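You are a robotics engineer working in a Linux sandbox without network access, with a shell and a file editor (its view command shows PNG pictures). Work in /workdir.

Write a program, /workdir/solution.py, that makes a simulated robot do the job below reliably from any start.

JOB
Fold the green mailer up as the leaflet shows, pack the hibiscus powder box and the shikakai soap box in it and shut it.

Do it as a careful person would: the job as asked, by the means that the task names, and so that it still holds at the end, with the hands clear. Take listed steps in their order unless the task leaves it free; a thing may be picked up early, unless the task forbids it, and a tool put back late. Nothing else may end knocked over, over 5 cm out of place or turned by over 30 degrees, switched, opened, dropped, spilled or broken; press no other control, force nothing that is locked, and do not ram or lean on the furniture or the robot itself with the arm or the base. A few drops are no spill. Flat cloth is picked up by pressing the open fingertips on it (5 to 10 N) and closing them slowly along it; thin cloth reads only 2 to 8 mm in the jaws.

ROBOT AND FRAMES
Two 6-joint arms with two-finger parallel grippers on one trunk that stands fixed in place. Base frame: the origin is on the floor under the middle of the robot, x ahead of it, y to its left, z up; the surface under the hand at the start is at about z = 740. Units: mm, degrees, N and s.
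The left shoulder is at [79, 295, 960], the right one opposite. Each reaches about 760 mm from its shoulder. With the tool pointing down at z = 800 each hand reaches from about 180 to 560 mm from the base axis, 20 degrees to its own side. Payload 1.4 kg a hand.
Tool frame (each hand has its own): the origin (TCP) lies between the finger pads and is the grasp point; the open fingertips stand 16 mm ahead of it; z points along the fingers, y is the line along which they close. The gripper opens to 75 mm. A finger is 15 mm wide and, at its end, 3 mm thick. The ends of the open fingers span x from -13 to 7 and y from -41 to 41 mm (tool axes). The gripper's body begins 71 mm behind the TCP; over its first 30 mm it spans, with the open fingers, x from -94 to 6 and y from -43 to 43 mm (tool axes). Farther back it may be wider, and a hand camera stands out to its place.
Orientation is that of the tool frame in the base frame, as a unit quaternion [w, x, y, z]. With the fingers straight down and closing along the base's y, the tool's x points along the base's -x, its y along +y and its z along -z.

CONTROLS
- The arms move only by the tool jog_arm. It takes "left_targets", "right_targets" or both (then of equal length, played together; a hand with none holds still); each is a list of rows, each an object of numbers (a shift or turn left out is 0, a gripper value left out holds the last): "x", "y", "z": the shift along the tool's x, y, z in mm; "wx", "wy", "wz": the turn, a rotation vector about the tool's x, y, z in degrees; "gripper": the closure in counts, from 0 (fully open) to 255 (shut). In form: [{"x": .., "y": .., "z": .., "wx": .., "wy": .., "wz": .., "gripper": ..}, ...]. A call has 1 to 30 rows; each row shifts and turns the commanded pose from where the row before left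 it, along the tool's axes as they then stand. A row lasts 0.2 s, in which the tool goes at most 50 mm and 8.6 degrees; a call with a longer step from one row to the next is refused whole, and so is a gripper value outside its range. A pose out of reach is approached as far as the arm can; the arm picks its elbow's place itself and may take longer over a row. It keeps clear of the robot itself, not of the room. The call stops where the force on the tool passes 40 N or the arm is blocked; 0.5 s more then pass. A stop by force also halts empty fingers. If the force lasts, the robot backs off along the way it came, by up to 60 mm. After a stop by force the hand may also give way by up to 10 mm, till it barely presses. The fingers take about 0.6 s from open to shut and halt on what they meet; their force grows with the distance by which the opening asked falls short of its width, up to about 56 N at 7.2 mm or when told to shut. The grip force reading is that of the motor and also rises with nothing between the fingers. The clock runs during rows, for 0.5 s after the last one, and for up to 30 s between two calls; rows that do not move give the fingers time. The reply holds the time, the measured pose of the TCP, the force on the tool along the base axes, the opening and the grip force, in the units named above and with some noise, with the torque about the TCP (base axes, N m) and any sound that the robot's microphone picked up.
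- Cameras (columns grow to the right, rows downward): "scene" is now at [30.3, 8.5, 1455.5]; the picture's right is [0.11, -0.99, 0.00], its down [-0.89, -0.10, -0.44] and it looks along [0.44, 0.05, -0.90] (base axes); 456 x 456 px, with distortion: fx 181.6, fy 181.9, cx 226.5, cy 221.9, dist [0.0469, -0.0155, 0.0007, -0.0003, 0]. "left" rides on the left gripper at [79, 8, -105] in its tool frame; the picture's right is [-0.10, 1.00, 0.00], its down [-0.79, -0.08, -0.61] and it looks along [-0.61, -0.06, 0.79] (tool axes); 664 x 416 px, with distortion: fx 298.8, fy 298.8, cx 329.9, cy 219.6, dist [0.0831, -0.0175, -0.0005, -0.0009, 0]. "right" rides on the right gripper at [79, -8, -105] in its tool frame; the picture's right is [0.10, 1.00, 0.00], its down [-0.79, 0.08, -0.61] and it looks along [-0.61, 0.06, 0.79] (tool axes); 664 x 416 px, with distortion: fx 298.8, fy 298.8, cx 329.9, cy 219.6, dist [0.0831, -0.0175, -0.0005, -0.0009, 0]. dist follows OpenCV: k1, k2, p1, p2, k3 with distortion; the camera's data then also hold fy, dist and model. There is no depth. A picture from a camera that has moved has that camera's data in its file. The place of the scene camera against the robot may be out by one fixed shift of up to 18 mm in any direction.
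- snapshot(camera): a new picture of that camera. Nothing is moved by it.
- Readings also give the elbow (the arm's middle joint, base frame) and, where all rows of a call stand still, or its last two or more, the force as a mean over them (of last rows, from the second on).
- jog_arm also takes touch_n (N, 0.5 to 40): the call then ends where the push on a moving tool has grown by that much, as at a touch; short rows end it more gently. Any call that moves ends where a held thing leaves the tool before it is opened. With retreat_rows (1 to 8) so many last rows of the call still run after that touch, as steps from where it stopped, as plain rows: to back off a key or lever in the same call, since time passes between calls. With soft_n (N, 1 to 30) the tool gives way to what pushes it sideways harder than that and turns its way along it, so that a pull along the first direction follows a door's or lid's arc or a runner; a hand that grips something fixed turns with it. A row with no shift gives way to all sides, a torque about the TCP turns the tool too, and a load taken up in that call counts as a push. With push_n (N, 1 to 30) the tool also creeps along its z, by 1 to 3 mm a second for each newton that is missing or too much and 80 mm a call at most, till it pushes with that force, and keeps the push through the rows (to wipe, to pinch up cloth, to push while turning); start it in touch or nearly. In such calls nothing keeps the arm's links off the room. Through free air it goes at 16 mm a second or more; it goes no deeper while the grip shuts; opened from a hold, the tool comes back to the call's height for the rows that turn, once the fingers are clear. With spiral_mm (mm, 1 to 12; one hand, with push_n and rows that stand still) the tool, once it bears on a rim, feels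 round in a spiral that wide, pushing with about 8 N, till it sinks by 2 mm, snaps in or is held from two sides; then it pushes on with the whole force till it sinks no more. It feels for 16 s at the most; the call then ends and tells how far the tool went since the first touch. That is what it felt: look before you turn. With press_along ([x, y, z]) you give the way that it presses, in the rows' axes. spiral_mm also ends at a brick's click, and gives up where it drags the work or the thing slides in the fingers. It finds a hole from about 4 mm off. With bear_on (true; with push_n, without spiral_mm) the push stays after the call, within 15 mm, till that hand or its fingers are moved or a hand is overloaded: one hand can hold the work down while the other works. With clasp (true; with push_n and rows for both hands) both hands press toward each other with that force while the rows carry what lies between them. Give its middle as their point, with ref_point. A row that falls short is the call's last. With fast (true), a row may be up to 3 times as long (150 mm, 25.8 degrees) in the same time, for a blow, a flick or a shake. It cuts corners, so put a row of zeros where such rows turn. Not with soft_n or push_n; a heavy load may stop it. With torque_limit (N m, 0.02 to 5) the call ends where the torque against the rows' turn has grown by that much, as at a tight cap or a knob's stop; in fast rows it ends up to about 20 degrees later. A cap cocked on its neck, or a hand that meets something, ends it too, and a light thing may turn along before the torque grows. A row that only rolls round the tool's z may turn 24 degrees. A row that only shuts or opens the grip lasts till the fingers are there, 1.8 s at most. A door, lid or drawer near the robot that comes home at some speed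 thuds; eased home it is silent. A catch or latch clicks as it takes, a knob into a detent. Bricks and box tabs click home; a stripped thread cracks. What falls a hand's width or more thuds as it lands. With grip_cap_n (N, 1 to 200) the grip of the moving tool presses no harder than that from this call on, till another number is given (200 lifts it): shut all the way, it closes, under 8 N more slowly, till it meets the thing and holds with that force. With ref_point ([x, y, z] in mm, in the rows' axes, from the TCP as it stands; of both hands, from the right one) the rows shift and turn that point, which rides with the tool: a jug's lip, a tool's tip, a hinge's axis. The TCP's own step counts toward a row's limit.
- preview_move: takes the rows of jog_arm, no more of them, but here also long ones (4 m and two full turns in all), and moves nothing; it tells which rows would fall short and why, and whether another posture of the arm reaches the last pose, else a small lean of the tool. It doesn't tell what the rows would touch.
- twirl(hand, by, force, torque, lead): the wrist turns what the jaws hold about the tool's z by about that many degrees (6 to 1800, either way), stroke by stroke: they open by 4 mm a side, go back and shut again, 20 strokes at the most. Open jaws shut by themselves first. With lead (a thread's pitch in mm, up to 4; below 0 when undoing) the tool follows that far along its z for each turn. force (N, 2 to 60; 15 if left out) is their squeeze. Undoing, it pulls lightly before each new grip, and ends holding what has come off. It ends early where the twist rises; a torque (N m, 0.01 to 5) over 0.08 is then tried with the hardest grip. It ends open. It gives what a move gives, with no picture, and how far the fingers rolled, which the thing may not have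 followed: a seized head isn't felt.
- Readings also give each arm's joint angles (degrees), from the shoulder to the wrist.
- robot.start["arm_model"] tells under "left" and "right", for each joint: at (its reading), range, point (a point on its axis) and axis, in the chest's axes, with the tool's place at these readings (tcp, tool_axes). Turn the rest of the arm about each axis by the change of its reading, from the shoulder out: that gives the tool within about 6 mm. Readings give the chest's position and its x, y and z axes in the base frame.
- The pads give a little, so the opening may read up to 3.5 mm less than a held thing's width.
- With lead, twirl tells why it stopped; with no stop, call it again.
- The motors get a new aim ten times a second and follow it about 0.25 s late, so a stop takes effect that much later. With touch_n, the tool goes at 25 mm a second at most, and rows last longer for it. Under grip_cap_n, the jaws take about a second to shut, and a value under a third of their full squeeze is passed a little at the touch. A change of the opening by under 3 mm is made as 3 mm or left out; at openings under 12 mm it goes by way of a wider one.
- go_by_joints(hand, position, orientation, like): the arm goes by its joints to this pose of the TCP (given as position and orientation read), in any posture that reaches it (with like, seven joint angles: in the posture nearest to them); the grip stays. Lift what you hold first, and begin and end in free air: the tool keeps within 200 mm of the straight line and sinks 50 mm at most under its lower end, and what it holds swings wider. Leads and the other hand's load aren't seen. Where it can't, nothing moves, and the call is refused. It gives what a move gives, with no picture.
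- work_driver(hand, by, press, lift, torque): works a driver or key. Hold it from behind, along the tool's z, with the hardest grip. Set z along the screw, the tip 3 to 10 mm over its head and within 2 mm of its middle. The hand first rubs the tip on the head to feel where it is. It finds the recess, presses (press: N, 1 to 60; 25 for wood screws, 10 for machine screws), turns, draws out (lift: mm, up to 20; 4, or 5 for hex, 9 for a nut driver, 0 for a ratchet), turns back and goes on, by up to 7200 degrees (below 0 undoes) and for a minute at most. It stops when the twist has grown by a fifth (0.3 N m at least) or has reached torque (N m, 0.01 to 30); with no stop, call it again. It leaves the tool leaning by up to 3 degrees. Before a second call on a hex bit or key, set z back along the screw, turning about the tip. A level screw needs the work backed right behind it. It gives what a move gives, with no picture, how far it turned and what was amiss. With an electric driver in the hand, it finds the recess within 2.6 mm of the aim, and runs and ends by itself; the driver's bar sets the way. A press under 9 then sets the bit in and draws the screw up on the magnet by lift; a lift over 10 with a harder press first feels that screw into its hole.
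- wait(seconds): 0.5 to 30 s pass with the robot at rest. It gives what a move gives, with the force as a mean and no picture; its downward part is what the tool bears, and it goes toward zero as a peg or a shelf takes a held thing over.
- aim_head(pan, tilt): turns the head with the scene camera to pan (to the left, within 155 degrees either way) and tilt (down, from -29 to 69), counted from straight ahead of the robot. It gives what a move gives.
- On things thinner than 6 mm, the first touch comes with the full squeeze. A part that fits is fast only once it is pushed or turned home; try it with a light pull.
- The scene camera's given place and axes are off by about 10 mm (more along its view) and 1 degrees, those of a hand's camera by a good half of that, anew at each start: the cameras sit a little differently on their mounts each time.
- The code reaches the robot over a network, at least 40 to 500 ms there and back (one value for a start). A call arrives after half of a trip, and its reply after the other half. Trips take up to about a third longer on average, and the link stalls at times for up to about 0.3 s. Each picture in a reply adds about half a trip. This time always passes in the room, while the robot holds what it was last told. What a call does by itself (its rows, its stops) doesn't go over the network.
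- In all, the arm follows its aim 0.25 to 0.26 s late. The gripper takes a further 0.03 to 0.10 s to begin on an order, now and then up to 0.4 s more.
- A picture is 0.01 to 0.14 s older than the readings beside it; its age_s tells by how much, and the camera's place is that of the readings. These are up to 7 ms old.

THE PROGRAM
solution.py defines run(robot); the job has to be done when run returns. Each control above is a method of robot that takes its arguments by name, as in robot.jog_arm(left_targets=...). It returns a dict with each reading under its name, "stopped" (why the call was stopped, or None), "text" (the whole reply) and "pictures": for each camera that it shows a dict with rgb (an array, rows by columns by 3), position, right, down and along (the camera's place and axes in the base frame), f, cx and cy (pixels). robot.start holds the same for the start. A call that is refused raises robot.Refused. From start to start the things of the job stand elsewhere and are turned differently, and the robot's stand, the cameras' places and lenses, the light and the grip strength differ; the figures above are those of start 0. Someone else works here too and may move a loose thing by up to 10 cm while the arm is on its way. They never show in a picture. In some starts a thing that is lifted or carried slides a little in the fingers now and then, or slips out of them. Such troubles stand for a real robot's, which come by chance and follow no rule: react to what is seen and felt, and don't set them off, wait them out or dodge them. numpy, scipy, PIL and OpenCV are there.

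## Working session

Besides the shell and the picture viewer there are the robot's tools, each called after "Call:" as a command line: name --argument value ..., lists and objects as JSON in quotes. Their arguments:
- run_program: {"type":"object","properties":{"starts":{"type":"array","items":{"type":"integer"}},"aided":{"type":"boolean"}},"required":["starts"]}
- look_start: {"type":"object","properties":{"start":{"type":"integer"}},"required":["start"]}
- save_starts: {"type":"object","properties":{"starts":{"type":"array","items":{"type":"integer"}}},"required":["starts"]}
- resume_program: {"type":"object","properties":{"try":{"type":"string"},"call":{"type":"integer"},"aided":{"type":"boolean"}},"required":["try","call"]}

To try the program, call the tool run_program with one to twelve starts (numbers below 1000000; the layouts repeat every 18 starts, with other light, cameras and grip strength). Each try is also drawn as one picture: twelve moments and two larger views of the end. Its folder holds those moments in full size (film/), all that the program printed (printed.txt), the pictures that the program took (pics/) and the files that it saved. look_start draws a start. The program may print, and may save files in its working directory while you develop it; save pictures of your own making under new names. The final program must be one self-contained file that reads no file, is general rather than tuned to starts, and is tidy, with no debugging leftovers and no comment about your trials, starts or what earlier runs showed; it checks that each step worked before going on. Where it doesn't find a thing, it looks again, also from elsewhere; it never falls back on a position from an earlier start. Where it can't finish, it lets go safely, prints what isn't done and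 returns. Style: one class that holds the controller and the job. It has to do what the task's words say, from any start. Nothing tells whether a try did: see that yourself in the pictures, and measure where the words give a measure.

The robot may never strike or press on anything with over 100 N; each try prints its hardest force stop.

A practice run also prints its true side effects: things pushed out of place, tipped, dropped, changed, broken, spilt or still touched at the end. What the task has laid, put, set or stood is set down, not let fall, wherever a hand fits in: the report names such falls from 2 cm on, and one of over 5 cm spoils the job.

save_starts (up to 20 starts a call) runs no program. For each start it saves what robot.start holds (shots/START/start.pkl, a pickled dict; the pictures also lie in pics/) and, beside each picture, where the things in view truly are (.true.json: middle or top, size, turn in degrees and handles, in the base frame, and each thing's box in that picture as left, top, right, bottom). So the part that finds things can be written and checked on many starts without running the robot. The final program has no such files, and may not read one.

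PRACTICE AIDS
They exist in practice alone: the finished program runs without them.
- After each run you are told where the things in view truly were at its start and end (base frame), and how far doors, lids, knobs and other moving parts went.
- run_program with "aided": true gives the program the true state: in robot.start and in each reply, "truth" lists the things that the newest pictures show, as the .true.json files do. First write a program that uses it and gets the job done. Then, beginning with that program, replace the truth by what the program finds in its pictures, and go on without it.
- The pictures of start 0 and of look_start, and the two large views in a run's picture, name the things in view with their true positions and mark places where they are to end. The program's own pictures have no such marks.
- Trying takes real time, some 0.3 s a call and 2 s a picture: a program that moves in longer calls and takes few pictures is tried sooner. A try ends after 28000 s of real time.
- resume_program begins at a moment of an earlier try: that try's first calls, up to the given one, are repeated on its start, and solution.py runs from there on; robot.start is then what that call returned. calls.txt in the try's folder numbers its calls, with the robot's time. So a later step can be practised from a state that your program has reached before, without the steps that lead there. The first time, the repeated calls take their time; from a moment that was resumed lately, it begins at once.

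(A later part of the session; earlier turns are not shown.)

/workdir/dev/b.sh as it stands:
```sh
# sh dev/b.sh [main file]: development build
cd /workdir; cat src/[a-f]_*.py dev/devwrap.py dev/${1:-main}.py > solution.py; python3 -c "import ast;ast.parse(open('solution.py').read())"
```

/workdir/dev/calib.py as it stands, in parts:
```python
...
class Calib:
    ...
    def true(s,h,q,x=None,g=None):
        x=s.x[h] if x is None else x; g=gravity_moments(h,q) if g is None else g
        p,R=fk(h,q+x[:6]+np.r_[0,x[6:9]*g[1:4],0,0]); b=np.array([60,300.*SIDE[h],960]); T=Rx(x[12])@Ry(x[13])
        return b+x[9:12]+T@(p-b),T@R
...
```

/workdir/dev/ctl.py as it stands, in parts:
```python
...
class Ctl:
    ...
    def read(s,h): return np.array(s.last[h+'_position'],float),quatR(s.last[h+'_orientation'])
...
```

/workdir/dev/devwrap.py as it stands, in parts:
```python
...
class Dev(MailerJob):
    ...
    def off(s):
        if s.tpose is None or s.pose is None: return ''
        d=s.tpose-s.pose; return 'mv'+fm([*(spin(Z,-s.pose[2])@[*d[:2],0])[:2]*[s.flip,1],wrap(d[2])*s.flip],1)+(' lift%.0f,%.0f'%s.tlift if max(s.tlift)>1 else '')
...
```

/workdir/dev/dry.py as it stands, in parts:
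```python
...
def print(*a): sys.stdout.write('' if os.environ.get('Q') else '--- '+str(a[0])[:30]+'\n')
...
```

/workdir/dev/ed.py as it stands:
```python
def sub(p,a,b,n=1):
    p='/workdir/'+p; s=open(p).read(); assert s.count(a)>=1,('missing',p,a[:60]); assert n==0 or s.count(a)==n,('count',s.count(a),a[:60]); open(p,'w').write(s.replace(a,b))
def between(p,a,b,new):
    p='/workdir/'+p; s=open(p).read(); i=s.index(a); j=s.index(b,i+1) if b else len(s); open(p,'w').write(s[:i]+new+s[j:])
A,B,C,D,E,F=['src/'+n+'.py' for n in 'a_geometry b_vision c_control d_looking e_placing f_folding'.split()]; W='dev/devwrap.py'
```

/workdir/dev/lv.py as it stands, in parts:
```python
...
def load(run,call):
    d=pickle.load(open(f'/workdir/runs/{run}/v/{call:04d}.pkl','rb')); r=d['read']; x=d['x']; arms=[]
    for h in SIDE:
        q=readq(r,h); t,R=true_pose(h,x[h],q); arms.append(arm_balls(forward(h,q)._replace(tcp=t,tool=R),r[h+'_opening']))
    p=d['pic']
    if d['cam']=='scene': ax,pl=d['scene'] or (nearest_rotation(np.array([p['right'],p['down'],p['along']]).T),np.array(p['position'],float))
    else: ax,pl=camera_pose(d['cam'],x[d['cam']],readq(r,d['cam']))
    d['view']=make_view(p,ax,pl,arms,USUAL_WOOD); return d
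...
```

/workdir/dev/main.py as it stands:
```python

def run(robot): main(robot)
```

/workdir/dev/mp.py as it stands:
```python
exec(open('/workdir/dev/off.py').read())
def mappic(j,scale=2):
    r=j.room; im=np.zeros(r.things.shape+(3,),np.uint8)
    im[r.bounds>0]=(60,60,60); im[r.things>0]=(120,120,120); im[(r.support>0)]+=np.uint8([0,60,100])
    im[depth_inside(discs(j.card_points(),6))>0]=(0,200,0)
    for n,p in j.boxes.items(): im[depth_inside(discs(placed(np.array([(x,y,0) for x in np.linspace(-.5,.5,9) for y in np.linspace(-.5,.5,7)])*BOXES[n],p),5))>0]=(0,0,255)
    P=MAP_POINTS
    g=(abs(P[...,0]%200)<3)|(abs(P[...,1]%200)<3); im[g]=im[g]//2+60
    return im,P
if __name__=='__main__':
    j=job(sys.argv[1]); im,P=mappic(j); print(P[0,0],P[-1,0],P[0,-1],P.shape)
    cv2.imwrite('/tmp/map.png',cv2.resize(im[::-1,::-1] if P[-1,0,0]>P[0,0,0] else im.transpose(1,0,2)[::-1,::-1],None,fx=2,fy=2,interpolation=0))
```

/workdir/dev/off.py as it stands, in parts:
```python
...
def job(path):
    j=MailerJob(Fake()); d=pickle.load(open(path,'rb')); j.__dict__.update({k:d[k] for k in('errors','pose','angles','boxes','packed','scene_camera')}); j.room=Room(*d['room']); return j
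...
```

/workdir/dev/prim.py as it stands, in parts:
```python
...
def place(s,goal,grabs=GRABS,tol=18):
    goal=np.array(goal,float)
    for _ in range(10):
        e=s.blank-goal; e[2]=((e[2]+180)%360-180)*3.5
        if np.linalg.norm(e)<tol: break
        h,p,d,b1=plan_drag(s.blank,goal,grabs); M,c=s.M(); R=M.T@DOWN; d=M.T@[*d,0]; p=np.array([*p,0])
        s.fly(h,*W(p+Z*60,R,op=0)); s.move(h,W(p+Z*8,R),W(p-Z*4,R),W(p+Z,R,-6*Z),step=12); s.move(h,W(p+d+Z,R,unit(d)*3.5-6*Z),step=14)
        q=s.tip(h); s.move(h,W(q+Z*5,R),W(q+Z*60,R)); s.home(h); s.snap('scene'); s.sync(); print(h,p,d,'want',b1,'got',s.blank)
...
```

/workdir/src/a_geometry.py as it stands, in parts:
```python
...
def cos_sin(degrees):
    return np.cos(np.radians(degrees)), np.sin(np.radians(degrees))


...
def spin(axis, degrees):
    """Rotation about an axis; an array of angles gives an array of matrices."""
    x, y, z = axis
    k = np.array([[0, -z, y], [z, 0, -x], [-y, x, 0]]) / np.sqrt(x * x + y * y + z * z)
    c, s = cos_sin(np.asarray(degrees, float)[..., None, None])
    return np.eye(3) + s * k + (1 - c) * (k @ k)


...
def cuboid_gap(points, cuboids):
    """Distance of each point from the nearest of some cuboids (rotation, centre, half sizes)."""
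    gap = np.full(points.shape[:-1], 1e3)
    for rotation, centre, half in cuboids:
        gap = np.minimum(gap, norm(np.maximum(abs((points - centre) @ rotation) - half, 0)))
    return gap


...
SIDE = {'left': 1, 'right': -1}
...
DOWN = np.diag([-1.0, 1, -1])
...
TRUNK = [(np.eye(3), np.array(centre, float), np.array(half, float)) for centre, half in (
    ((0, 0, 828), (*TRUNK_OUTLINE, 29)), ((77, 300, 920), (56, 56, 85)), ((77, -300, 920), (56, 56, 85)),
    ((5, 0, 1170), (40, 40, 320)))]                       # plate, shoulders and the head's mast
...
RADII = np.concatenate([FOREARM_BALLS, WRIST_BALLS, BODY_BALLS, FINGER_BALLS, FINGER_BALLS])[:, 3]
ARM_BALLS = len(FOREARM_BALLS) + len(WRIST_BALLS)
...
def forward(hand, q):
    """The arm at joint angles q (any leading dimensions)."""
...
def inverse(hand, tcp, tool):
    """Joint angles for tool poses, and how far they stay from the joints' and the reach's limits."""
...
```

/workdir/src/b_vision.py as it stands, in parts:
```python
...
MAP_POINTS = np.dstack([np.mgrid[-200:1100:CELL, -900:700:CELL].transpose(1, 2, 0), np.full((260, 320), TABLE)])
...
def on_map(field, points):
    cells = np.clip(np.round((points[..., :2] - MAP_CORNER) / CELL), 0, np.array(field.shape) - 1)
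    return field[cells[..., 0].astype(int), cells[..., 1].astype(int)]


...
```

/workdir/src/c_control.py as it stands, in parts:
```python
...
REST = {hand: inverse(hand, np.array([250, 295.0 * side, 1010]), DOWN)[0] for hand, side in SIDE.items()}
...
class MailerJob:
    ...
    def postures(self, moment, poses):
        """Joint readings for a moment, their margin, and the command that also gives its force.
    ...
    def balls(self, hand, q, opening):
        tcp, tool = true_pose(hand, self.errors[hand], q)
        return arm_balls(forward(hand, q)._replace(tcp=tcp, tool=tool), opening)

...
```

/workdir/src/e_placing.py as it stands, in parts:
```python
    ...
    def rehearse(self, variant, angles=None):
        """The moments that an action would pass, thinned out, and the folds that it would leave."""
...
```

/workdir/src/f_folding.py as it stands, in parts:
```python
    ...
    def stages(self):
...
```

```bash
cd /workdir && cat > /tmp/a.py <<'E'
exec(open('/workdir/dev/mp.py').read().split("if __name__")[0])
j=job('runs/087_start23/state_40.pkl')
for h in SIDE:
    b=j.balls(h,REST[h][None],0)[0]; print(h,REST[h]); print(np.c_[b,RADII,on_map(j.room.bounds,b)-RADII,on_map(j.room.things,b)][:ARM_BALLS+4])
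import pickle,glob
for f in ('0170','0188','0425'):
    for g in glob.glob(f'runs/087_start23/v/{f}.pkl'):
        d=pickle.load(open(g,'rb')); print(f,{k:v for k,v in d['read'].items() if 'left' in k and ('elbow' in k or 'joint' in k or 'position' in k)})
E
python3 /tmp/a.py; ls shots/5 shots/5/pics 2>/dev/null; python3 -c "
import json;d=json.load(open('/workdir/shots/5/pics/000_scene.true.json'));
for t in (d if isinstance(d,list) else d.get('things',d)): print(t if 'mailer' not in str(t) else '')" | cut -c1-220 | grep .
```

```text
left [  1.2  -8.  105.1  82.8  90.    1.2]
[[  43.5  300.4 1221.5   52.    78.   130. ]
 [  50.7  300.2 1279.    40.    90.   130. ]
 [  98.3  299.2 1273.    40.    90.   130. ]
 [ 146.   298.2 1267.    40.    82.1  122.1]
 [ 193.6  297.1 1261.    40.    61.2  101.2]
 [ 241.2  296.1 1255.    40.    40.6   80.6]
 [ 293.7  281.  1250.3   42.    25.1   67.1]
 [ 294.3  309.  1250.3   42.    -1.7   40.3]
 [ 342.   294.  1181.3   35.    -3.4   31.6]
 [ 366.   293.5 1181.3   35.   -17.    18. ]
 [ 324.3  271.  1092.6   22.    38.4   60.4]
 [ 324.2  319.  1092.    22.    -4.    18. ]
 [ 292.3  271.  1093.3   22.    56.1   78.1]
 [ 292.2  319.  1092.6   22.    11.5   33.5]]
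right [  1.2  -8.  105.1  82.8  90.    1.2]
[[  43.5 -300.4 1221.5   52.   163.   215. ]
 [  50.7 -300.2 1279.    40.   180.   220. ]
 [  98.3 -299.2 1273.    40.   230.   265.8]
 [ 146.  -298.2 1267.    40.   264.1  294. ]
 [ 193.6 -297.1 1261.    40.   303.   272.4]
 [ 241.2 -296.1 1255.    40.   332.6  241.4]
 [ 294.3 -309.  1250.3   42.   357.5  194.5]
 [ 293.7 -281.  1250.3   42.   378.7  215.7]
 [ 342.  -294.  1181.3   35.   368.1  173.3]
 [ 366.  -293.5 1181.3   35.   350.4  155.6]
 [ 321.3 -322.3 1093.7   22.   377.5  169.9]
 [ 322.6 -274.4 1093.6   22.   405.8  198. ]
 [ 289.3 -321.5 1093.6   22.   366.9  191. ]
 [ 290.6 -273.5 1093.5   22.   398.9  222.8]]
0170 {'left_position': [349.4, 55.4, 815.9], 'left_joint angles': [39.8, 39.2, 0.0, 89.8, 49.2, 90.2, 3.8], 'left_elbow': [203.2, 179.9, 1164.8], "left joints allow a turn about the tool's z of": [120.0, -120.0]}
0188 {'left_position': [407.3, 65.2, 812.0], 'left_joint angles': [34.1, 48.4, 0.0, 74.2, 55.7, 90.2, 0.3], 'left_elbow': [240.1, 177.9, 1134.9], "left joints allow a turn about the tool's z of": [120.0, -120.0]}
shots/5:
pics
start.pkl

shots/5/pics:
000_left.json
000_left.png
000_left.true.json
000_right.json
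000_right.png
000_right.true.json
000_scene.json
000_scene.png
000_scene.true.json
{'name': 'hibiscus powder box', 'centre': [564.0, 13.0, 749.0], 'size': [90.0, 52.0, 19.0], 'yaw': 111.0, 'tilt': 0, 'foot_top_z': [740.0, 759.0], 'box': [198, 183, 222, 197]}
{'name': 'shikakai soap box', 'centre': [405.0, 106.0, 749.0], 'size': [78.0, 48.0, 19.0], 'yaw': -162.0, 'tilt': 0, 'foot_top_z': [740.0, 759.0], 'box': [176, 228, 193, 241]}
```

View /workdir/runs/087_start23/film/00_0s.png

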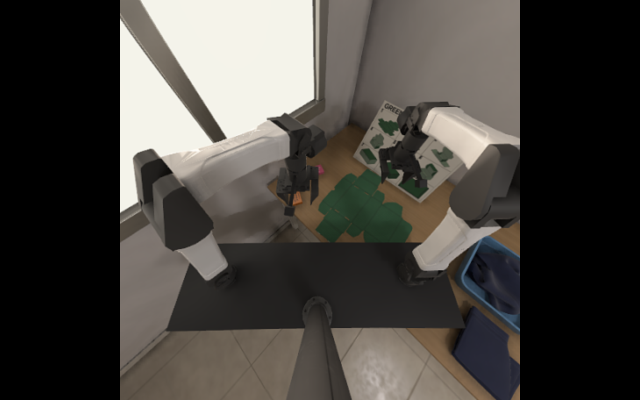

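```bash
cd /workdir && cat > /tmp/a.py <<'E'
exec(open('/workdir/dev/mp.py').read().split("if __name__")[0])
j=job('runs/087_start23/state_374.pkl')
# wall line from support hull
S=j.room.support>0; P=MAP_POINTS[S]
for a in range(36,58,2):
    n=np.array(cos_sin(a)); d=P[:,:2]@n; print(a,round(d.max()),np.sum(d>d.max()-8),end='; ')
print()
n=np.array(cos_sin(46)); D=(P[:,:2]@n).max()
def rep(tag,q):
    b=j.balls('left',np.atleast_2d(q),0); g=D-b[...,:2]@n-RADII; i=np.unravel_index(g.argmin(),g.shape); print(tag,'gap %.0f ball %d at'%(g.min(),i[1]),b[i],'row',i[0])
rep('rest',REST['left'])
rep('187',np.linspace(REST['left'],[34.1,48.4,74.2,55.7,90.2,0.3],20))
q=np.linspace(REST['left'],[34.1,48.4,74.2,55.7,90.2,0.3],10)
for x in q: rep('  ',x)
j.pose=np.array([291,-100,-104.]); j.angles['wingL']=12
st=j.stages()[1]; sc,_=j.rehearse(st.variants[1])
for m in sc:
    if m.tcp is not None and m.hand=='left': rep(str(m.place.round()),j.postures(m,j.pose)[0])
E
python3 /tmp/a.py
```

```text
36 631 24; 38 608 25; 40 585 29; 42 561 42; 44 536 112; 46 518 139; 48 510 55; 50 502 28; 52 494 19; 54 485 15; 56 476 12; 
rest gap 18 ball 9 at [ 366.   293.5 1181.3] row 0
187 gap 13 ball 9 at [ 406.5  261.  1166.5] row 3
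   gap 18 ball 9 at [ 366.   293.5 1181.3] row 0
   gap 14 ball 9 at [ 394.9  271.4 1171.6] row 0
   gap 13 ball 9 at [ 421.6  245.8 1158.7] row 0
   gap 18 ball 9 at [ 445.5  216.8 1142.6] row 0
   gap 27 ball 9 at [ 465.9  184.9 1123.5] row 0
   gap 40 ball 9 at [ 482.2  150.6 1101.4] row 0
   gap 58 ball 9 at [ 494.   114.5 1076.5] row 0
   gap 78 ball 11 at [476.7 121.5 958.3] row 0
   gap 100 ball 11 at [481.7  86.1 927.9] row 0
   gap 125 ball 11 at [481.5  51.  895.3] row 0
[-142.  174.   70.] gap 4 ball 9 at [540.2 144.4 951.4] row 0
[-142.  174.   20.] gap 5 ball 9 at [539.7 143.7 901. ] row 0
[-125.  182.   18.] gap 18 ball 9 at [541.  124.1 900. ] row 0
[-117.  183.   29.] gap 29 ball 9 at [533.6 116.5 914.5] row 0
[-111.  188.   16.] gap 32 ball 9 at [536.4 108.4 901.5] row 0
[-117.  176.   52.] gap 45 ball 9 at [507.1 119.1 931.4] row 0
[-118.  159.   80.] gap 39 ball 9 at [512.1 122.9 959.1] row 0
[-119.  137.  103.] gap 38 ball 9 at [519.1 117.4 986.4] row 0
[-120.  110.  119.] gap 50 ball 9 at [ 512.4  107.1 1008.6] row 0
[-121.   82.  127.] gap 74 ball 9 at [ 486.9   98.1 1026.6] row 0
[-121.   53.  130.] gap 100 ball 9 at [ 443.9  104.5 1034.7] row 0
[-121.   23.  125.] gap 116 ball 20 at [391.8 150.4 851.9] row 0
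[-121.   -5.  114.] gap 124 ball 20 at [380.1 151.  846.8] row 0
[-121.  -29.   97.] gap 132 ball 20 at [368.2 150.  840.5] row 0
[-121.  -45.   81.] gap 139 ball 20 at [356.1 152.  823.5] row 0
[-121.  -58.   60.] gap 146 ball 20 at [342.9 155.3 806.4] row 0
[-121.  -45.   81.] gap 139 ball 20 at [356.1 152.  823.5] row 0
[-121.   -5.  114.] gap 124 ball 20 at [380.1 151.  846.8] row 0
[-121.   34.  128.] gap 111 ball 20 at [401.2 148.  853.2] row 0
[-121.   65.  129.] gap 79 ball 9 at [ 483.    94.8 1019.5] row 0
[-183.   73.  162.] gap 7 ball 9 at [ 519.2  161.2 1026.3] row 0
```

```bash
cd /workdir && python3 - <<'E'
import cv2,numpy as np,pickle
ims=[]
for k in (3,4,5,7,8,11,12,15,16):
    d=pickle.load(open(f'shots/{k}/start.pkl','rb')); im=np.array(d['pictures']['scene']['rgb'])[...,::-1].copy(); cv2.putText(im,str(k),(5,30),0,1,(0,0,255),2); ims.append(im)
    print(k,d['left_position'],d['left_joint angles'],d['right_position'],d['head pan, tilt'])
cv2.imwrite('/tmp/o.png',np.vstack([np.hstack(ims[i:i+3]) for i in (0,3,6)]))
E
```

```text
3 [283.6, 432.5, 977.0] [-25.8, 6.0, 0.0, 99.1, 75.2, 91.1, -25.7] [296.5, -154.9, 978.8] [-18.8, 65.6]
4 [285.0, 426.6, 951.0] [-24.8, 5.6, 0.0, 105.3, 68.8, 90.9, -24.6] [273.4, -191.6, 1027.8] [-0.2, 62.7]
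5 [270.0, 39.9, 953.3] [45.5, 19.9, 0.0, 87.2, 72.5, 89.6, 45.4] [315.9, -236.8, 975.2] [-4.1, 60.9]
7 [310.6, 111.8, 952.3] [32.5, 18.3, 0.0, 89.8, 73.1, 89.8, 32.2] [350.5, -181.7, 951.2] [-2.2, 63.8]
8 [308.3, 125.9, 951.6] [30.6, 15.0, 0.0, 94.0, 70.8, 89.6, 30.4] [330.8, -215.4, 975.8] [-7.4, 63.6]
11 [295.4, 404.9, 950.3] [-20.0, 6.3, 0.0, 104.8, 69.0, 91.1, -19.9] [312.5, -241.3, 977.1] [-7.4, 59.8]
12 [318.2, 106.1, 952.7] [32.7, 19.0, 0.0, 88.5, 72.1, 90.1, 32.7] [293.4, -160.2, 977.6] [-14.9, 61.9]
15 [217.7, 498.7, 1022.9] [-44.7, 2.5, 0.0, 92.2, 84.7, 89.9, -44.6] [339.3, -201.0, 977.9] [-16.2, 63.8]
16 [318.4, 99.9, 952.9] [33.3, 19.7, 0.0, 87.5, 72.3, 89.5, 33.2] [330.9, -215.5, 952.7] [-6.9, 64.5]
```

View /tmp/o.png

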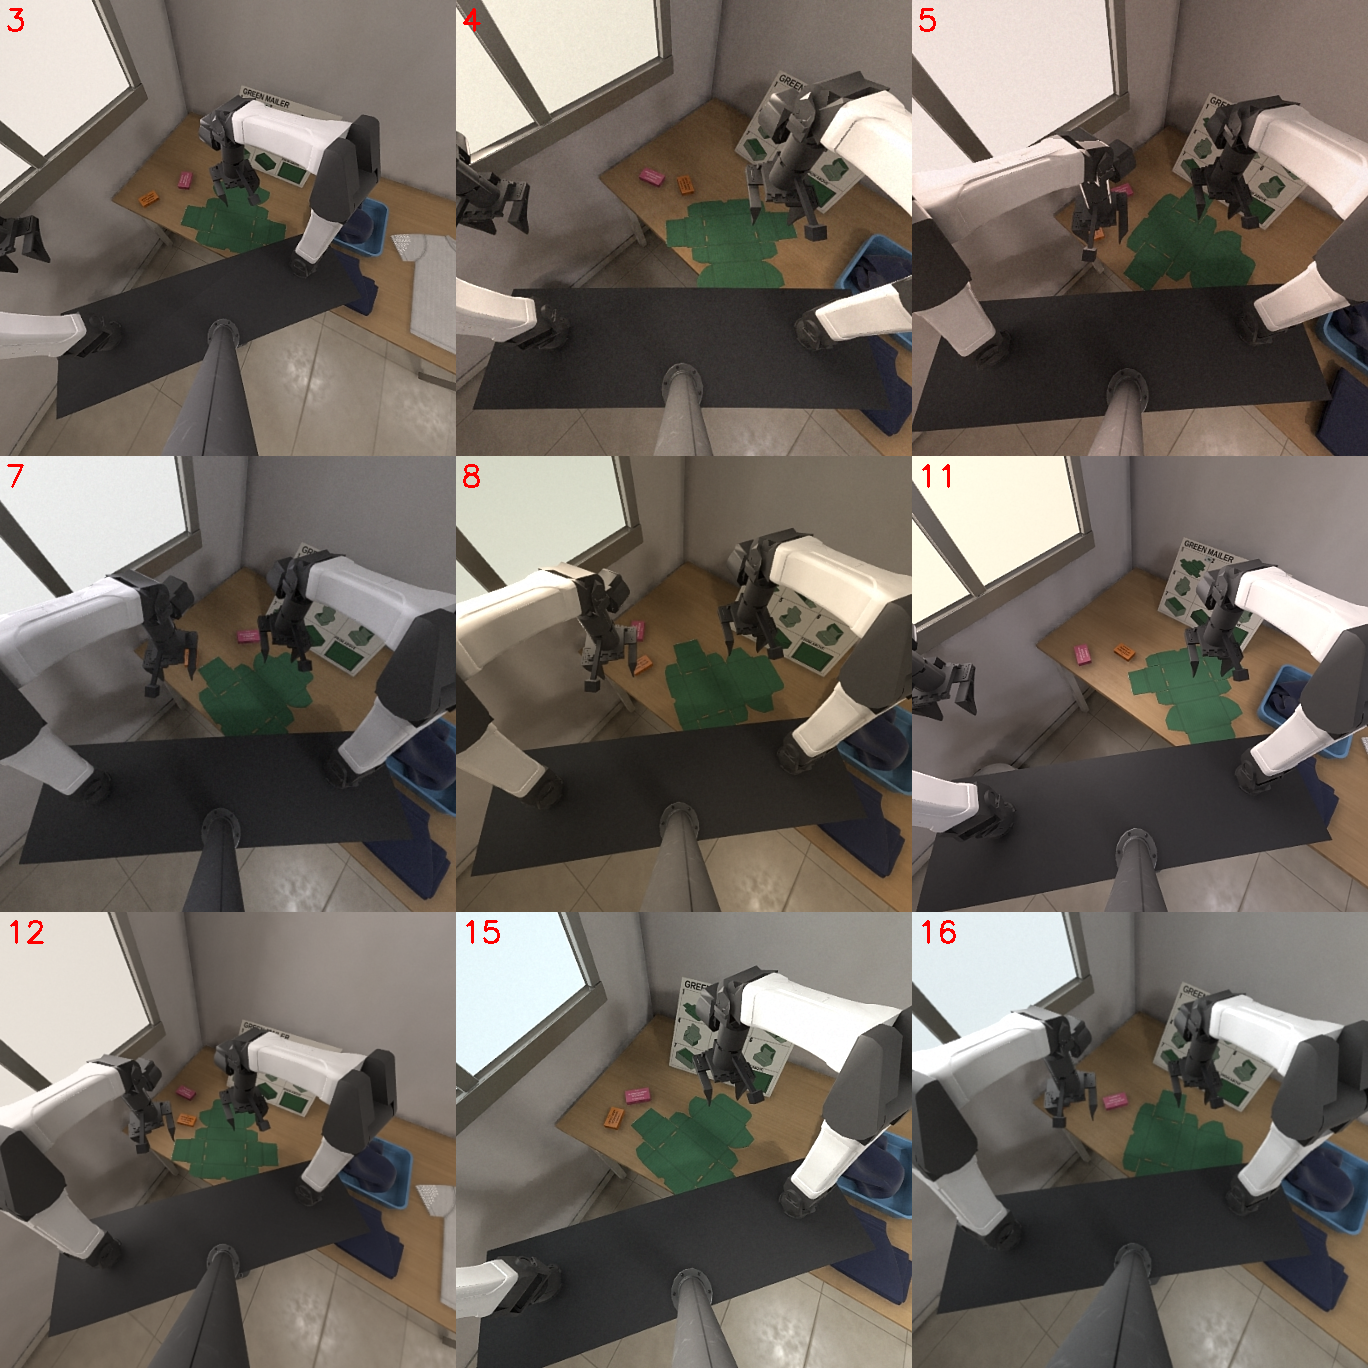

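```bash
cd /workdir && sed -n 84,130p src/a_geometry.py; grep -n "^def inverse" -A28 src/a_geometry.py; grep -n "^def joint_margin" -A6 src/a_geometry.py; grep -n "REST" src/*.py | cut -c1-170
```

```text
    for rotation, centre, half in cuboids:
        gap = np.minimum(gap, norm(np.maximum(abs((points - centre) @ rotation) - half, 0)))
    return gap


# ------------------------------------------------------------------------------------- arms

SIDE = {'left': 1, 'right': -1}
OTHER = {'left': 'right', 'right': 'left'}
ARM_BASE = {hand: np.array([60, 300.0 * side, 960]) for hand, side in SIDE.items()}
LIMITS = np.array([[-148, 173], [-88, 118], [2, 175], [-88, 88], [2, 178], [-118, 118]], float)
STIFFNESS = np.array([80, 80, 80, 10, 10, 10.0])          # of the joints, N m per radian
UPPER_ARM, FOREARM, WRIST_DROP = 264.0, np.array([245, 0, 60.0]), 74.0
FLANGE_TO_TCP = np.array([-44, 0, -166.3])
DOWN = np.diag([-1.0, 1, -1])
TIP = np.array([0, 0, 16.0])                              # between the fingertips, tool frame
FULL_OPENING = 75.0
TRUNK_OUTLINE = np.array([166, 425.0])                    # half sizes of the plate that bears the arms
TRUNK = [(np.eye(3), np.array(centre, float), np.array(half, float)) for centre, half in (
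    ((0, 0, 828), (*TRUNK_OUTLINE, 29)), ((77, 300, 920), (56, 56, 85)), ((77, -300, 920), (56, 56, 85)),
    ((5, 0, 1170), (40, 40, 320)))]                       # plate, shoulders and the head's mast

# The arm as balls (x, y, z, radius): on the forearm, on the wrist, on the gripper, on a finger.
FOREARM_BALLS = np.array([(0, 0, 0, 52)] + [(x, 0, 58, 40) for x in (0, 48, 96, 144, 192)], float)
WRIST_BALLS = np.array([(0, -14, 74, 42), (0, 14, 74, 42), (48, 0, 5, 35), (72, 0, 5, 35)], float)
BODY_BALLS = np.array([(x, y, -83, 22) for x in (-76, -44, -12) for y in (-24, 24)]
                      + [(-44, 0, z, 34) for z in (-112, -140, -168)]
                      + [(83, -10, -113, 22), (83, 10, -113, 22), (15, 0, -118, 14),
                         (42, 0, -118, 14), (-84, 0, -101, 21)], float)
FINGER_BALLS = np.array([(0, 2, 11, 5), (0, 3, 1, 6), (-11, 3, 1, 6), (-2, 4, -12, 8),
                         (-20, 4, -12, 8), (-4, 6, -27, 10), (-32, 6, -27, 10), (-7, 9, -44, 13),
                         (-28, 9, -44, 13), (-48, 9, -44, 13), (-9, 13, -58, 14),
                         (-38, 13, -58, 14), (-68, 13, -58, 14)], float)
RADII = np.concatenate([FOREARM_BALLS, WRIST_BALLS, BODY_BALLS, FINGER_BALLS, FINGER_BALLS])[:, 3]
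ARM_BALLS = len(FOREARM_BALLS) + len(WRIST_BALLS)
BULKY_BALLS = ARM_BALLS + len(BODY_BALLS)

Chain = namedtuple('Chain', 'tcp tool pivots axes forearm wrist')


def forward(hand, q):
    """The arm at joint angles q (any leading dimensions)."""
    side, q = SIDE[hand], np.asarray(q, float)
    yawed = spin(Z, -side * q[..., 0])
    upper = yawed @ spin(Y, q[..., 1])
    forearm = upper @ spin(Y, q[..., 2] - 90)
    wrist = forearm @ spin(Y, q[..., 3] - 90)
143:def inverse(hand, tcp, tool):
144-    """Joint angles for tool poses, and how far they stay from the joints' and the reach's limits."""
145-    side, flange = SIDE[hand], tool @ DOWN
146-    centre = tcp - flange @ FLANGE_TO_TCP - ARM_BASE[hand]
147-    yaw = np.arctan2(centre[..., 1], centre[..., 0])
148-    m = spin(Z, -np.degrees(yaw)) @ flange
149-    pitch = np.arctan2(m[..., 0, 2], m[..., 2, 2])
150-    out = norm(centre[..., :2]) - 20 + WRIST_DROP * np.sin(pitch)
151-    up = centre[..., 2] + WRIST_DROP * np.cos(pitch)
152-    span, fore = np.hypot(out, up), norm(FOREARM)
153-    bend = np.arccos(np.clip((span**2 - UPPER_ARM**2 - fore**2) / (2 * UPPER_ARM * fore), -1, 1))
154-    lift = np.arctan2(out, up) - np.arctan2(fore * np.sin(bend), UPPER_ARM + fore * np.cos(bend))
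155-    elbow = bend + np.arctan2(FOREARM[2], FOREARM[0])
156-    q = np.degrees(np.stack([-side * yaw, lift, elbow, pitch + np.pi - lift - elbow,
157-                             np.pi / 2 - side * np.arcsin(np.clip(m[..., 1, 2], -1, 1)),
158-                             side * np.arctan2(m[..., 1, 0], m[..., 1, 1])], -1))
159-    return q, np.minimum(joint_margin(q), (UPPER_ARM + fore - span) / 2)
160-
161-
162-def joint_margin(q):
163-    return np.minimum(q - LIMITS[:, 0], LIMITS[:, 1] - q).min(-1)
164-
165-
166-def arm_balls(chain, opening):
167-    """Centres of the balls that stand for the arm; their radii are RADII."""
168-    finger = FINGER_BALLS[:, :3] + Y * opening / 2
169-    parts = ((FOREARM_BALLS, chain.forearm, chain.pivots[..., 2, :]),
170-             (WRIST_BALLS, chain.wrist, chain.pivots[..., 4, :]),
171-             (np.r_[BODY_BALLS[:, :3], finger, finger * [1, -1, 1]], chain.tool, chain.tcp))
162:def joint_margin(q):
163-    return np.minimum(q - LIMITS[:, 0], LIMITS[:, 1] - q).min(-1)
164-
165-
166-def arm_balls(chain, opening):
167-    """Centres of the balls that stand for the arm; their radii are RADII."""
168-    finger = FINGER_BALLS[:, :3] + Y * opening / 2
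src/c_control.py:14:REST = {hand: inverse(hand, np.array([250, 295.0 * side, 1010]), DOWN)[0] for hand, side in SIDE.items()}
src/c_control.py:316:        return np.r_[q[margin > 2], spread, [REST[hand]]]
src/c_control.py:379:            elif abs(inverse(hand, *self.aim[hand])[0] - REST[hand]).max() > 1:
src/c_control.py:380:                self.travel(hand, REST[hand], 0)
src/c_control.py:435:        if abs(self.joints(hand) - REST[hand]).max() < 20:
src/c_control.py:436:            chain = forward(hand, REST[hand])
src/d_looking.py:155:            chain = forward(hand, np.linspace(self.joints(hand), REST[hand], 16))
src/d_looking.py:179:            apart = cdist(q * weights, np.array([REST[hand], *taken, *chosen]) * weights).min(1)
```

```bash
cd /workdir && cat > /tmp/a.py <<'E'
exec(open('/workdir/dev/mp.py').read().split("if __name__")[0])
j=job('runs/087_start23/state_40.pkl'); n=np.array(cos_sin(46)); D=518
for q in (REST['left'],[0,-22,108,76,90,0],[5,-22,110,80,90,0],[5,-24,112,78,90,0],[0,-26,112,76,90,0],[0,-28,114,76,90,0]):
    q=np.array(q,float); b=j.balls('left',q[None],75)[0]; c=forward('left',q)
    ua=[(np.eye(3)@spin(Y,q[1]),c.pivots[1]+spin(Y,q[1])@Z*132,np.array([35,35,132]))]
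    print(q,'tcp',c.tcp,'wall',(D-b[:,:2]@n-RADII).min().round(),'bounds',(on_map(j.room.bounds,b)-RADII).min().round(),'trunk',(cuboid_gap(b,TRUNK)-RADII).min().round(),'upper',(cuboid_gap(b,ua)-RADII)[10:].min().round())
E
python3 /tmp/a.py
```

```text
[  1.2  -8.  105.1  82.8  90.    1.2] tcp [ 250.  295. 1010.] wall 18.0 bounds -19.0 trunk 103.0 upper 51.0
[  0. -22. 108.  76.  90.   0.] tcp [ 253.7  300.  1039.6] wall 45.0 bounds -9.0 trunk 95.0 upper 58.0
[  5. -22. 110.  80.  90.   0.] tcp [ 230.1  285.1 1029.1] wall 67.0 bounds 13.0 trunk 86.0 upper 45.0
[  5. -24. 112.  78.  90.   0.] tcp [ 230.2  285.1 1025.9] wall 69.0 bounds 13.0 trunk 86.0 upper 43.0
[  0. -26. 112.  76.  90.   0.] tcp [ 236.9  300.  1032.1] wall 57.0 bounds 0.0 trunk 88.0 upper 48.0
[  0. -28. 114.  76.  90.   0.] tcp [ 228.7  300.  1027.9] wall 62.0 bounds 2.0 trunk 83.0 upper 43.0
```

```bash
cd /workdir && python3 - <<'E'
exec(open('dev/ed.py').read())
sub(C,"REST = {hand: inverse(hand, np.array([250, 295.0 * side, 1010]), DOWN)[0] for hand, side in SIDE.items()}","REST = np.array([5, -24, 110, 78, 90, 0.0])                # joint angles of an arm that is drawn in")
sub(C,"REST[hand]","REST",0); sub(D,"REST[hand]","REST",0)
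sub('dev/off.py',"REST[h]","REST",0)
E
echo "
def run(robot): main(robot,stop='front wall')" > dev/main.py; sh dev/b.sh; grep -n "REST" src/*.py | cut -c1-150
```

```text
src/c_control.py:14:REST = np.array([5, -24, 110, 78, 90, 0.0])                # joint angles of an arm that is drawn in
src/c_control.py:316:        return np.r_[q[margin > 2], spread, [REST]]
src/c_control.py:379:            elif abs(inverse(hand, *self.aim[hand])[0] - REST).max() > 1:
src/c_control.py:380:                self.travel(hand, REST, 0)
src/c_control.py:435:        if abs(self.joints(hand) - REST).max() < 20:
src/c_control.py:436:            chain = forward(hand, REST)
src/d_looking.py:155:            chain = forward(hand, np.linspace(self.joints(hand), REST, 16))
src/d_looking.py:179:            apart = cdist(q * weights, np.array([REST, *taken, *chosen]) * weights).min(1)
```

Call:
run_program --starts '[39,40,41,43,44,47,48,51,52]' --aided true

```text
start 39: the program ran to its end; ended at 90 s after 42 calls; force stops 0; side effects: none; picture: runs/088_start39/film.png
truly, at the start (base frame, mm): green mailer middle [320.0, -160.0, 741.0], turned -121.0 degrees; hibiscus powder box middle [612.0, -16.0, 749.0], turned -25.0 degrees; green mailer inside top [324.0, -162.0, 743.0], turned -121.0 degrees; shikakai soap box middle [559.0, 166.0, 749.0], turned 109.0 degrees; green mailer back wall middle [396.0, -205.0, 741.0], turned to -0.0 degrees (shut 90.0, open 0.0); green mailer right back ear middle [336.0, -303.0, 741.0], turned to 0.0 degrees (shut 90.0, open 0.0); green mailer right outer wall middle [256.0, -268.0, 741.0], turned to -0.0 degrees (shut 90.0, open 0.0); green mailer front wall middle [245.0, -115.0, 741.0], turned to 0.0 degrees (shut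 90.0, open 0.0); green mailer lid middle [470.0, -250.0, 741.0], turned to -0.0 degrees (shut 90.0, open 0.0); green mailer left back ear middle [453.0, -106.0, 741.0], turned to 0.0 degrees (shut 90.0, open 0.0); green mailer left outer wall middle [384.0, -53.0, 741.0], turned to -0.0 degrees (shut 90.0, open 0.0); green mailer right wall top middle [238.0, -298.0, 741.0], turned to 0.0 degrees (shut 90.0, open 0.0); green mailer right lid wing middle [416.0, -340.0, 741.0], turned to 0.0 degrees (shut 90.0, open 0.0); green mailer right front ear middle [187.0, -215.0, 741.0], turned to -0.0 degrees (shut 90.0, open 0.0); green mailer left lid wing middle [524.0, -159.0, 741.0], turned to 0.0 degrees (shut 90.0, open 0.0); green mailer left wall top middle [402.0, -23.0, 741.0], turned to 0.0 degrees (shut 90.0, open 0.0)
truly, at the end (base frame, mm): green mailer middle [320.0, -160.0, 741.0], turned -121.0 degrees; hibiscus powder box middle [612.0, -16.0, 749.0], turned -25.0 degrees; green mailer inside top [324.0, -162.0, 743.0], turned -121.0 degrees; shikakai soap box middle [559.0, 166.0, 749.0], turned 109.0 degrees; green mailer right wall top middle [238.0, -298.0, 741.0], turned to 0.0 degrees (shut 90.0, open 0.0); green mailer right outer wall middle [256.0, -268.0, 741.0], turned to -0.0 degrees (shut 90.0, open 0.0); green mailer right inner wall middle [221.0, -327.0, 741.0], turned to 0.0 degrees (shut 90.0, open 0.0); green mailer right front ear middle [187.0, -215.0, 741.0], turned to -0.0 degrees (shut 90.0, open 0.0); green mailer right back ear middle [336.0, -303.0, 741.0], turned to 0.0 degrees (shut 90.0, open 0.0); green mailer front wall middle [245.0, -115.0, 741.0], turned to 0.0 degrees (shut 90.0, open 0.0); green mailer back wall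 middle [396.0, -205.0, 741.0], turned to -0.0 degrees (shut 90.0, open 0.0); green mailer right lid wing middle [416.0, -340.0, 741.0], turned to 0.0 degrees (shut 90.0, open 0.0); green mailer lid middle [470.0, -250.0, 741.0], turned to -0.0 degrees (shut 90.0, open 0.0); green mailer left outer wall middle [384.0, -53.0, 741.0], turned to -0.0 degrees (shut 90.0, open 0.0); green mailer left front ear middle [305.0, -17.0, 741.0], turned to -0.0 degrees (shut 90.0, open 0.0); green mailer left back ear middle [453.0, -106.0, 741.0], turned to 0.0 degrees (shut 90.0, open 0.0)
truly, parts that move: green mailer back wall turns from 90 (shut) to 0 (open) degrees: -0 at the start, -0 to -0 on the way, -0 at the end; green mailer right back ear turns from 90 (shut) to 0 (open) degrees: 0 at the start, 0 to 0 on the way, 0 at the end; green mailer right outer wall turns from 90 (shut) to 0 (open) degrees: -0 at the start, -0 to -0 on the way, -0 at the end; green mailer front wall turns from 90 (shut) to 0 (open) degrees: 0 at the start, 0 to 0 on the way, 0 at the end; green mailer lid turns from 90 (shut) to 0 (open) degrees: -0 at the start, -0 to -0 on the way, -0 at the end; green mailer left back ear turns from 90 (shut) to 0 (open) degrees: 0 at the start, 0 to 0 on the way, 0 at the end; green mailer left outer wall turns from 90 (shut) to 0 (open) degrees: -0 at the start, -0 to -0 on the way, -0 at the end; green mailer right wall top turns from 90 (shut) to 0 (open) degrees: 0 at the start, 0 to 0 on the way, 0 at the end
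Not finished (dev stop): the front wall is not up; the back wall is not up; the right ears are not in; the left ears are not in; the right side is not locked; the left side is not locked; the hibiscus powder box is not packed; the shikakai soap box is not packed; the right wing is not in; the left wing is not in; the lid is not shut

start 40: the program ran to its end; ended at 67 s after 42 calls; force stops 0; side effects: none; picture: runs/088_start40/film.png
truly, at the start (base frame, mm): green mailer middle [387.0, -168.0, 741.0], turned 95.0 degrees; hibiscus powder box middle [606.0, 119.0, 749.0], turned 63.0 degrees; green mailer inside top [383.0, -168.0, 743.0], turned 95.0 degrees; shikakai soap box middle [569.0, -11.0, 749.0], turned 15.0 degrees; green mailer back wall middle [299.0, -175.0, 741.0], turned to -0.0 degrees (shut 90.0, open 0.0); green mailer left back ear middle [310.0, -289.0, 741.0], turned to 0.0 degrees (shut 90.0, open 0.0); green mailer left outer wall middle [397.0, -292.0, 741.0], turned to -0.0 degrees (shut 90.0, open 0.0); green mailer lid middle [213.0, -182.0, 741.0], turned to -0.0 degrees (shut 90.0, open 0.0); green mailer left wall top middle [400.0, -327.0, 741.0], turned to 0.0 degrees (shut 90.0, open 0.0); green mailer left lid wing middle [222.0, -287.0, 741.0], turned to 0.0 degrees (shut 90.0, open 0.0); green mailer front wall middle [475.0, -161.0, 741.0], turned to 0.0 degrees (shut 90.0, open 0.0); green mailer right back ear middle [292.0, -60.0, 741.0], turned to 0.0 degrees (shut 90.0, open 0.0); green mailer left front ear middle [483.0, -275.0, 741.0], turned to -0.0 degrees (shut 90.0, open 0.0); green mailer left inner wall middle [403.0, -361.0, 741.0], turned to 0.0 degrees (shut 90.0, open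 0.0); green mailer right outer wall middle [377.0, -43.0, 741.0], turned to -0.0 degrees (shut 90.0, open 0.0); green mailer right lid wing middle [205.0, -77.0, 741.0], turned to 0.0 degrees (shut 90.0, open 0.0)
truly, at the end (base frame, mm): green mailer middle [387.0, -168.0, 741.0], turned 95.0 degrees; hibiscus powder box middle [606.0, 119.0, 749.0], turned 63.0 degrees; green mailer inside top [383.0, -168.0, 743.0], turned 95.0 degrees; shikakai soap box middle [569.0, -11.0, 749.0], turned 15.0 degrees; green mailer left lid wing middle [222.0, -287.0, 741.0], turned to 0.0 degrees (shut 90.0, open 0.0); green mailer left back ear middle [310.0, -289.0, 741.0], turned to 0.0 degrees (shut 90.0, open 0.0); green mailer lid middle [213.0, -182.0, 741.0], turned to -0.0 degrees (shut 90.0, open 0.0); green mailer back wall middle [299.0, -175.0, 741.0], turned to -0.0 degrees (shut 90.0, open 0.0); green mailer left outer wall middle [397.0, -292.0, 741.0], turned to -0.0 degrees (shut 90.0, open 0.0); green mailer left wall top middle [400.0, -327.0, 741.0], turned to 0.0 degrees (shut 90.0, open 0.0); green mailer left inner wall middle [403.0, -361.0, 741.0], turned to 0.0 degrees (shut 90.0, open 0.0); green mailer right lid wing middle [205.0, -77.0, 741.0], turned to 0.0 degrees (shut 90.0, open 0.0); green mailer right back ear middle [292.0, -60.0, 741.0], turned to 0.0 degrees (shut 90.0, open 0.0); green mailer left front ear middle [483.0, -275.0, 741.0], turned to -0.0 degrees (shut 90.0, open 0.0); green mailer front wall middle [475.0, -161.0, 741.0], turned to 0.0 degrees (shut 90.0, open 0.0); green mailer right outer wall middle [377.0, -43.0, 741.0], turned to -0.0 degrees (shut 90.0, open 0.0)
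truly, parts that move: green mailer back wall turns from 90 (shut) to 0 (open) degrees: -0 at the start, -0 to -0 on the way, -0 at the end; green mailer left back ear turns from 90 (shut) to 0 (open) degrees: 0 at the start, 0 to 0 on the way, 0 at the end; green mailer left outer wall turns from 90 (shut) to 0 (open) degrees: -0 at the start, -0 to -0 on the way, -0 at the end; green mailer lid turns from 90 (shut) to 0 (open) degrees: -0 at the start, -0 to -0 on the way, -0 at the end; green mailer left wall top turns from 90 (shut) to 0 (open) degrees: 0 at the start, 0 to 0 on the way, 0 at the end; green mailer left lid wing turns from 90 (shut) to 0 (open) degrees: 0 at the start, 0 to 0 on the way, 0 at the end; green mailer front wall turns from 90 (shut) to 0 (open) degrees: 0 at the start, 0 to 0 on the way, 0 at the end; green mailer right back ear turns from 90 (shut) to 0 (open) degrees: 0 at the start, 0 to 0 on the way, 0 at the end
Not finished (dev stop): the front wall is not up; the back wall is not up; the right ears are not in; the left ears are not in; the right side is not locked; the left side is not locked; the hibiscus powder box is not packed; the shikakai soap box is not packed; the right wing is not in; the left wing is not in; the lid is not shut

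start 41: the program ran to its end; ended at 74 s after 42 calls; force stops 0; side effects: none; picture: runs/088_start41/film.png
truly, at the start (base frame, mm): green mailer middle [382.0, -173.0, 741.0], turned 140.0 degrees; hibiscus powder box middle [564.0, 13.0, 749.0], turned 111.0 degrees; green mailer inside top [379.0, -177.0, 743.0], turned 140.0 degrees; shikakai soap box middle [405.0, 106.0, 749.0], turned -162.0 degrees; green mailer back wall middle [325.0, -241.0, 741.0], turned to -0.0 degrees (shut 90.0, open 0.0); green mailer lid middle [270.0, -307.0, 741.0], turned to -0.0 degrees (shut 90.0, open 0.0); green mailer right front ear middle [349.0, -33.0, 741.0], turned to -0.0 degrees (shut 90.0, open 0.0); green mailer right back ear middle [238.0, -166.0, 741.0], turned to 0.0 degrees (shut 90.0, open 0.0); green mailer left back ear middle [415.0, -314.0, 741.0], turned to 0.0 degrees (shut 90.0, open 0.0); green mailer right lid wing middle [189.0, -240.0, 741.0], turned to 0.0 degrees (shut 90.0, open 0.0); green mailer right outer wall middle [286.0, -93.0, 741.0], turned to -0.0 degrees (shut 90.0, open 0.0); green mailer right inner wall middle [233.0, -49.0, 741.0], turned to 0.0 degrees (shut 90.0, open 0.0); green mailer left lid wing middle [351.0, -375.0, 741.0], turned to 0.0 degrees (shut 90.0, open 0.0); green mailer right wall top middle [259.0, -71.0, 741.0], turned to 0.0 degrees (shut 90.0, open 0.0); green mailer left outer wall middle [478.0, -254.0, 741.0], turned to -0.0 degrees (shut 90.0, open 0.0); green mailer tuck flap middle [217.0, -371.0, 741.0], turned to -0.0 degrees (shut 90.0, open 0.0)
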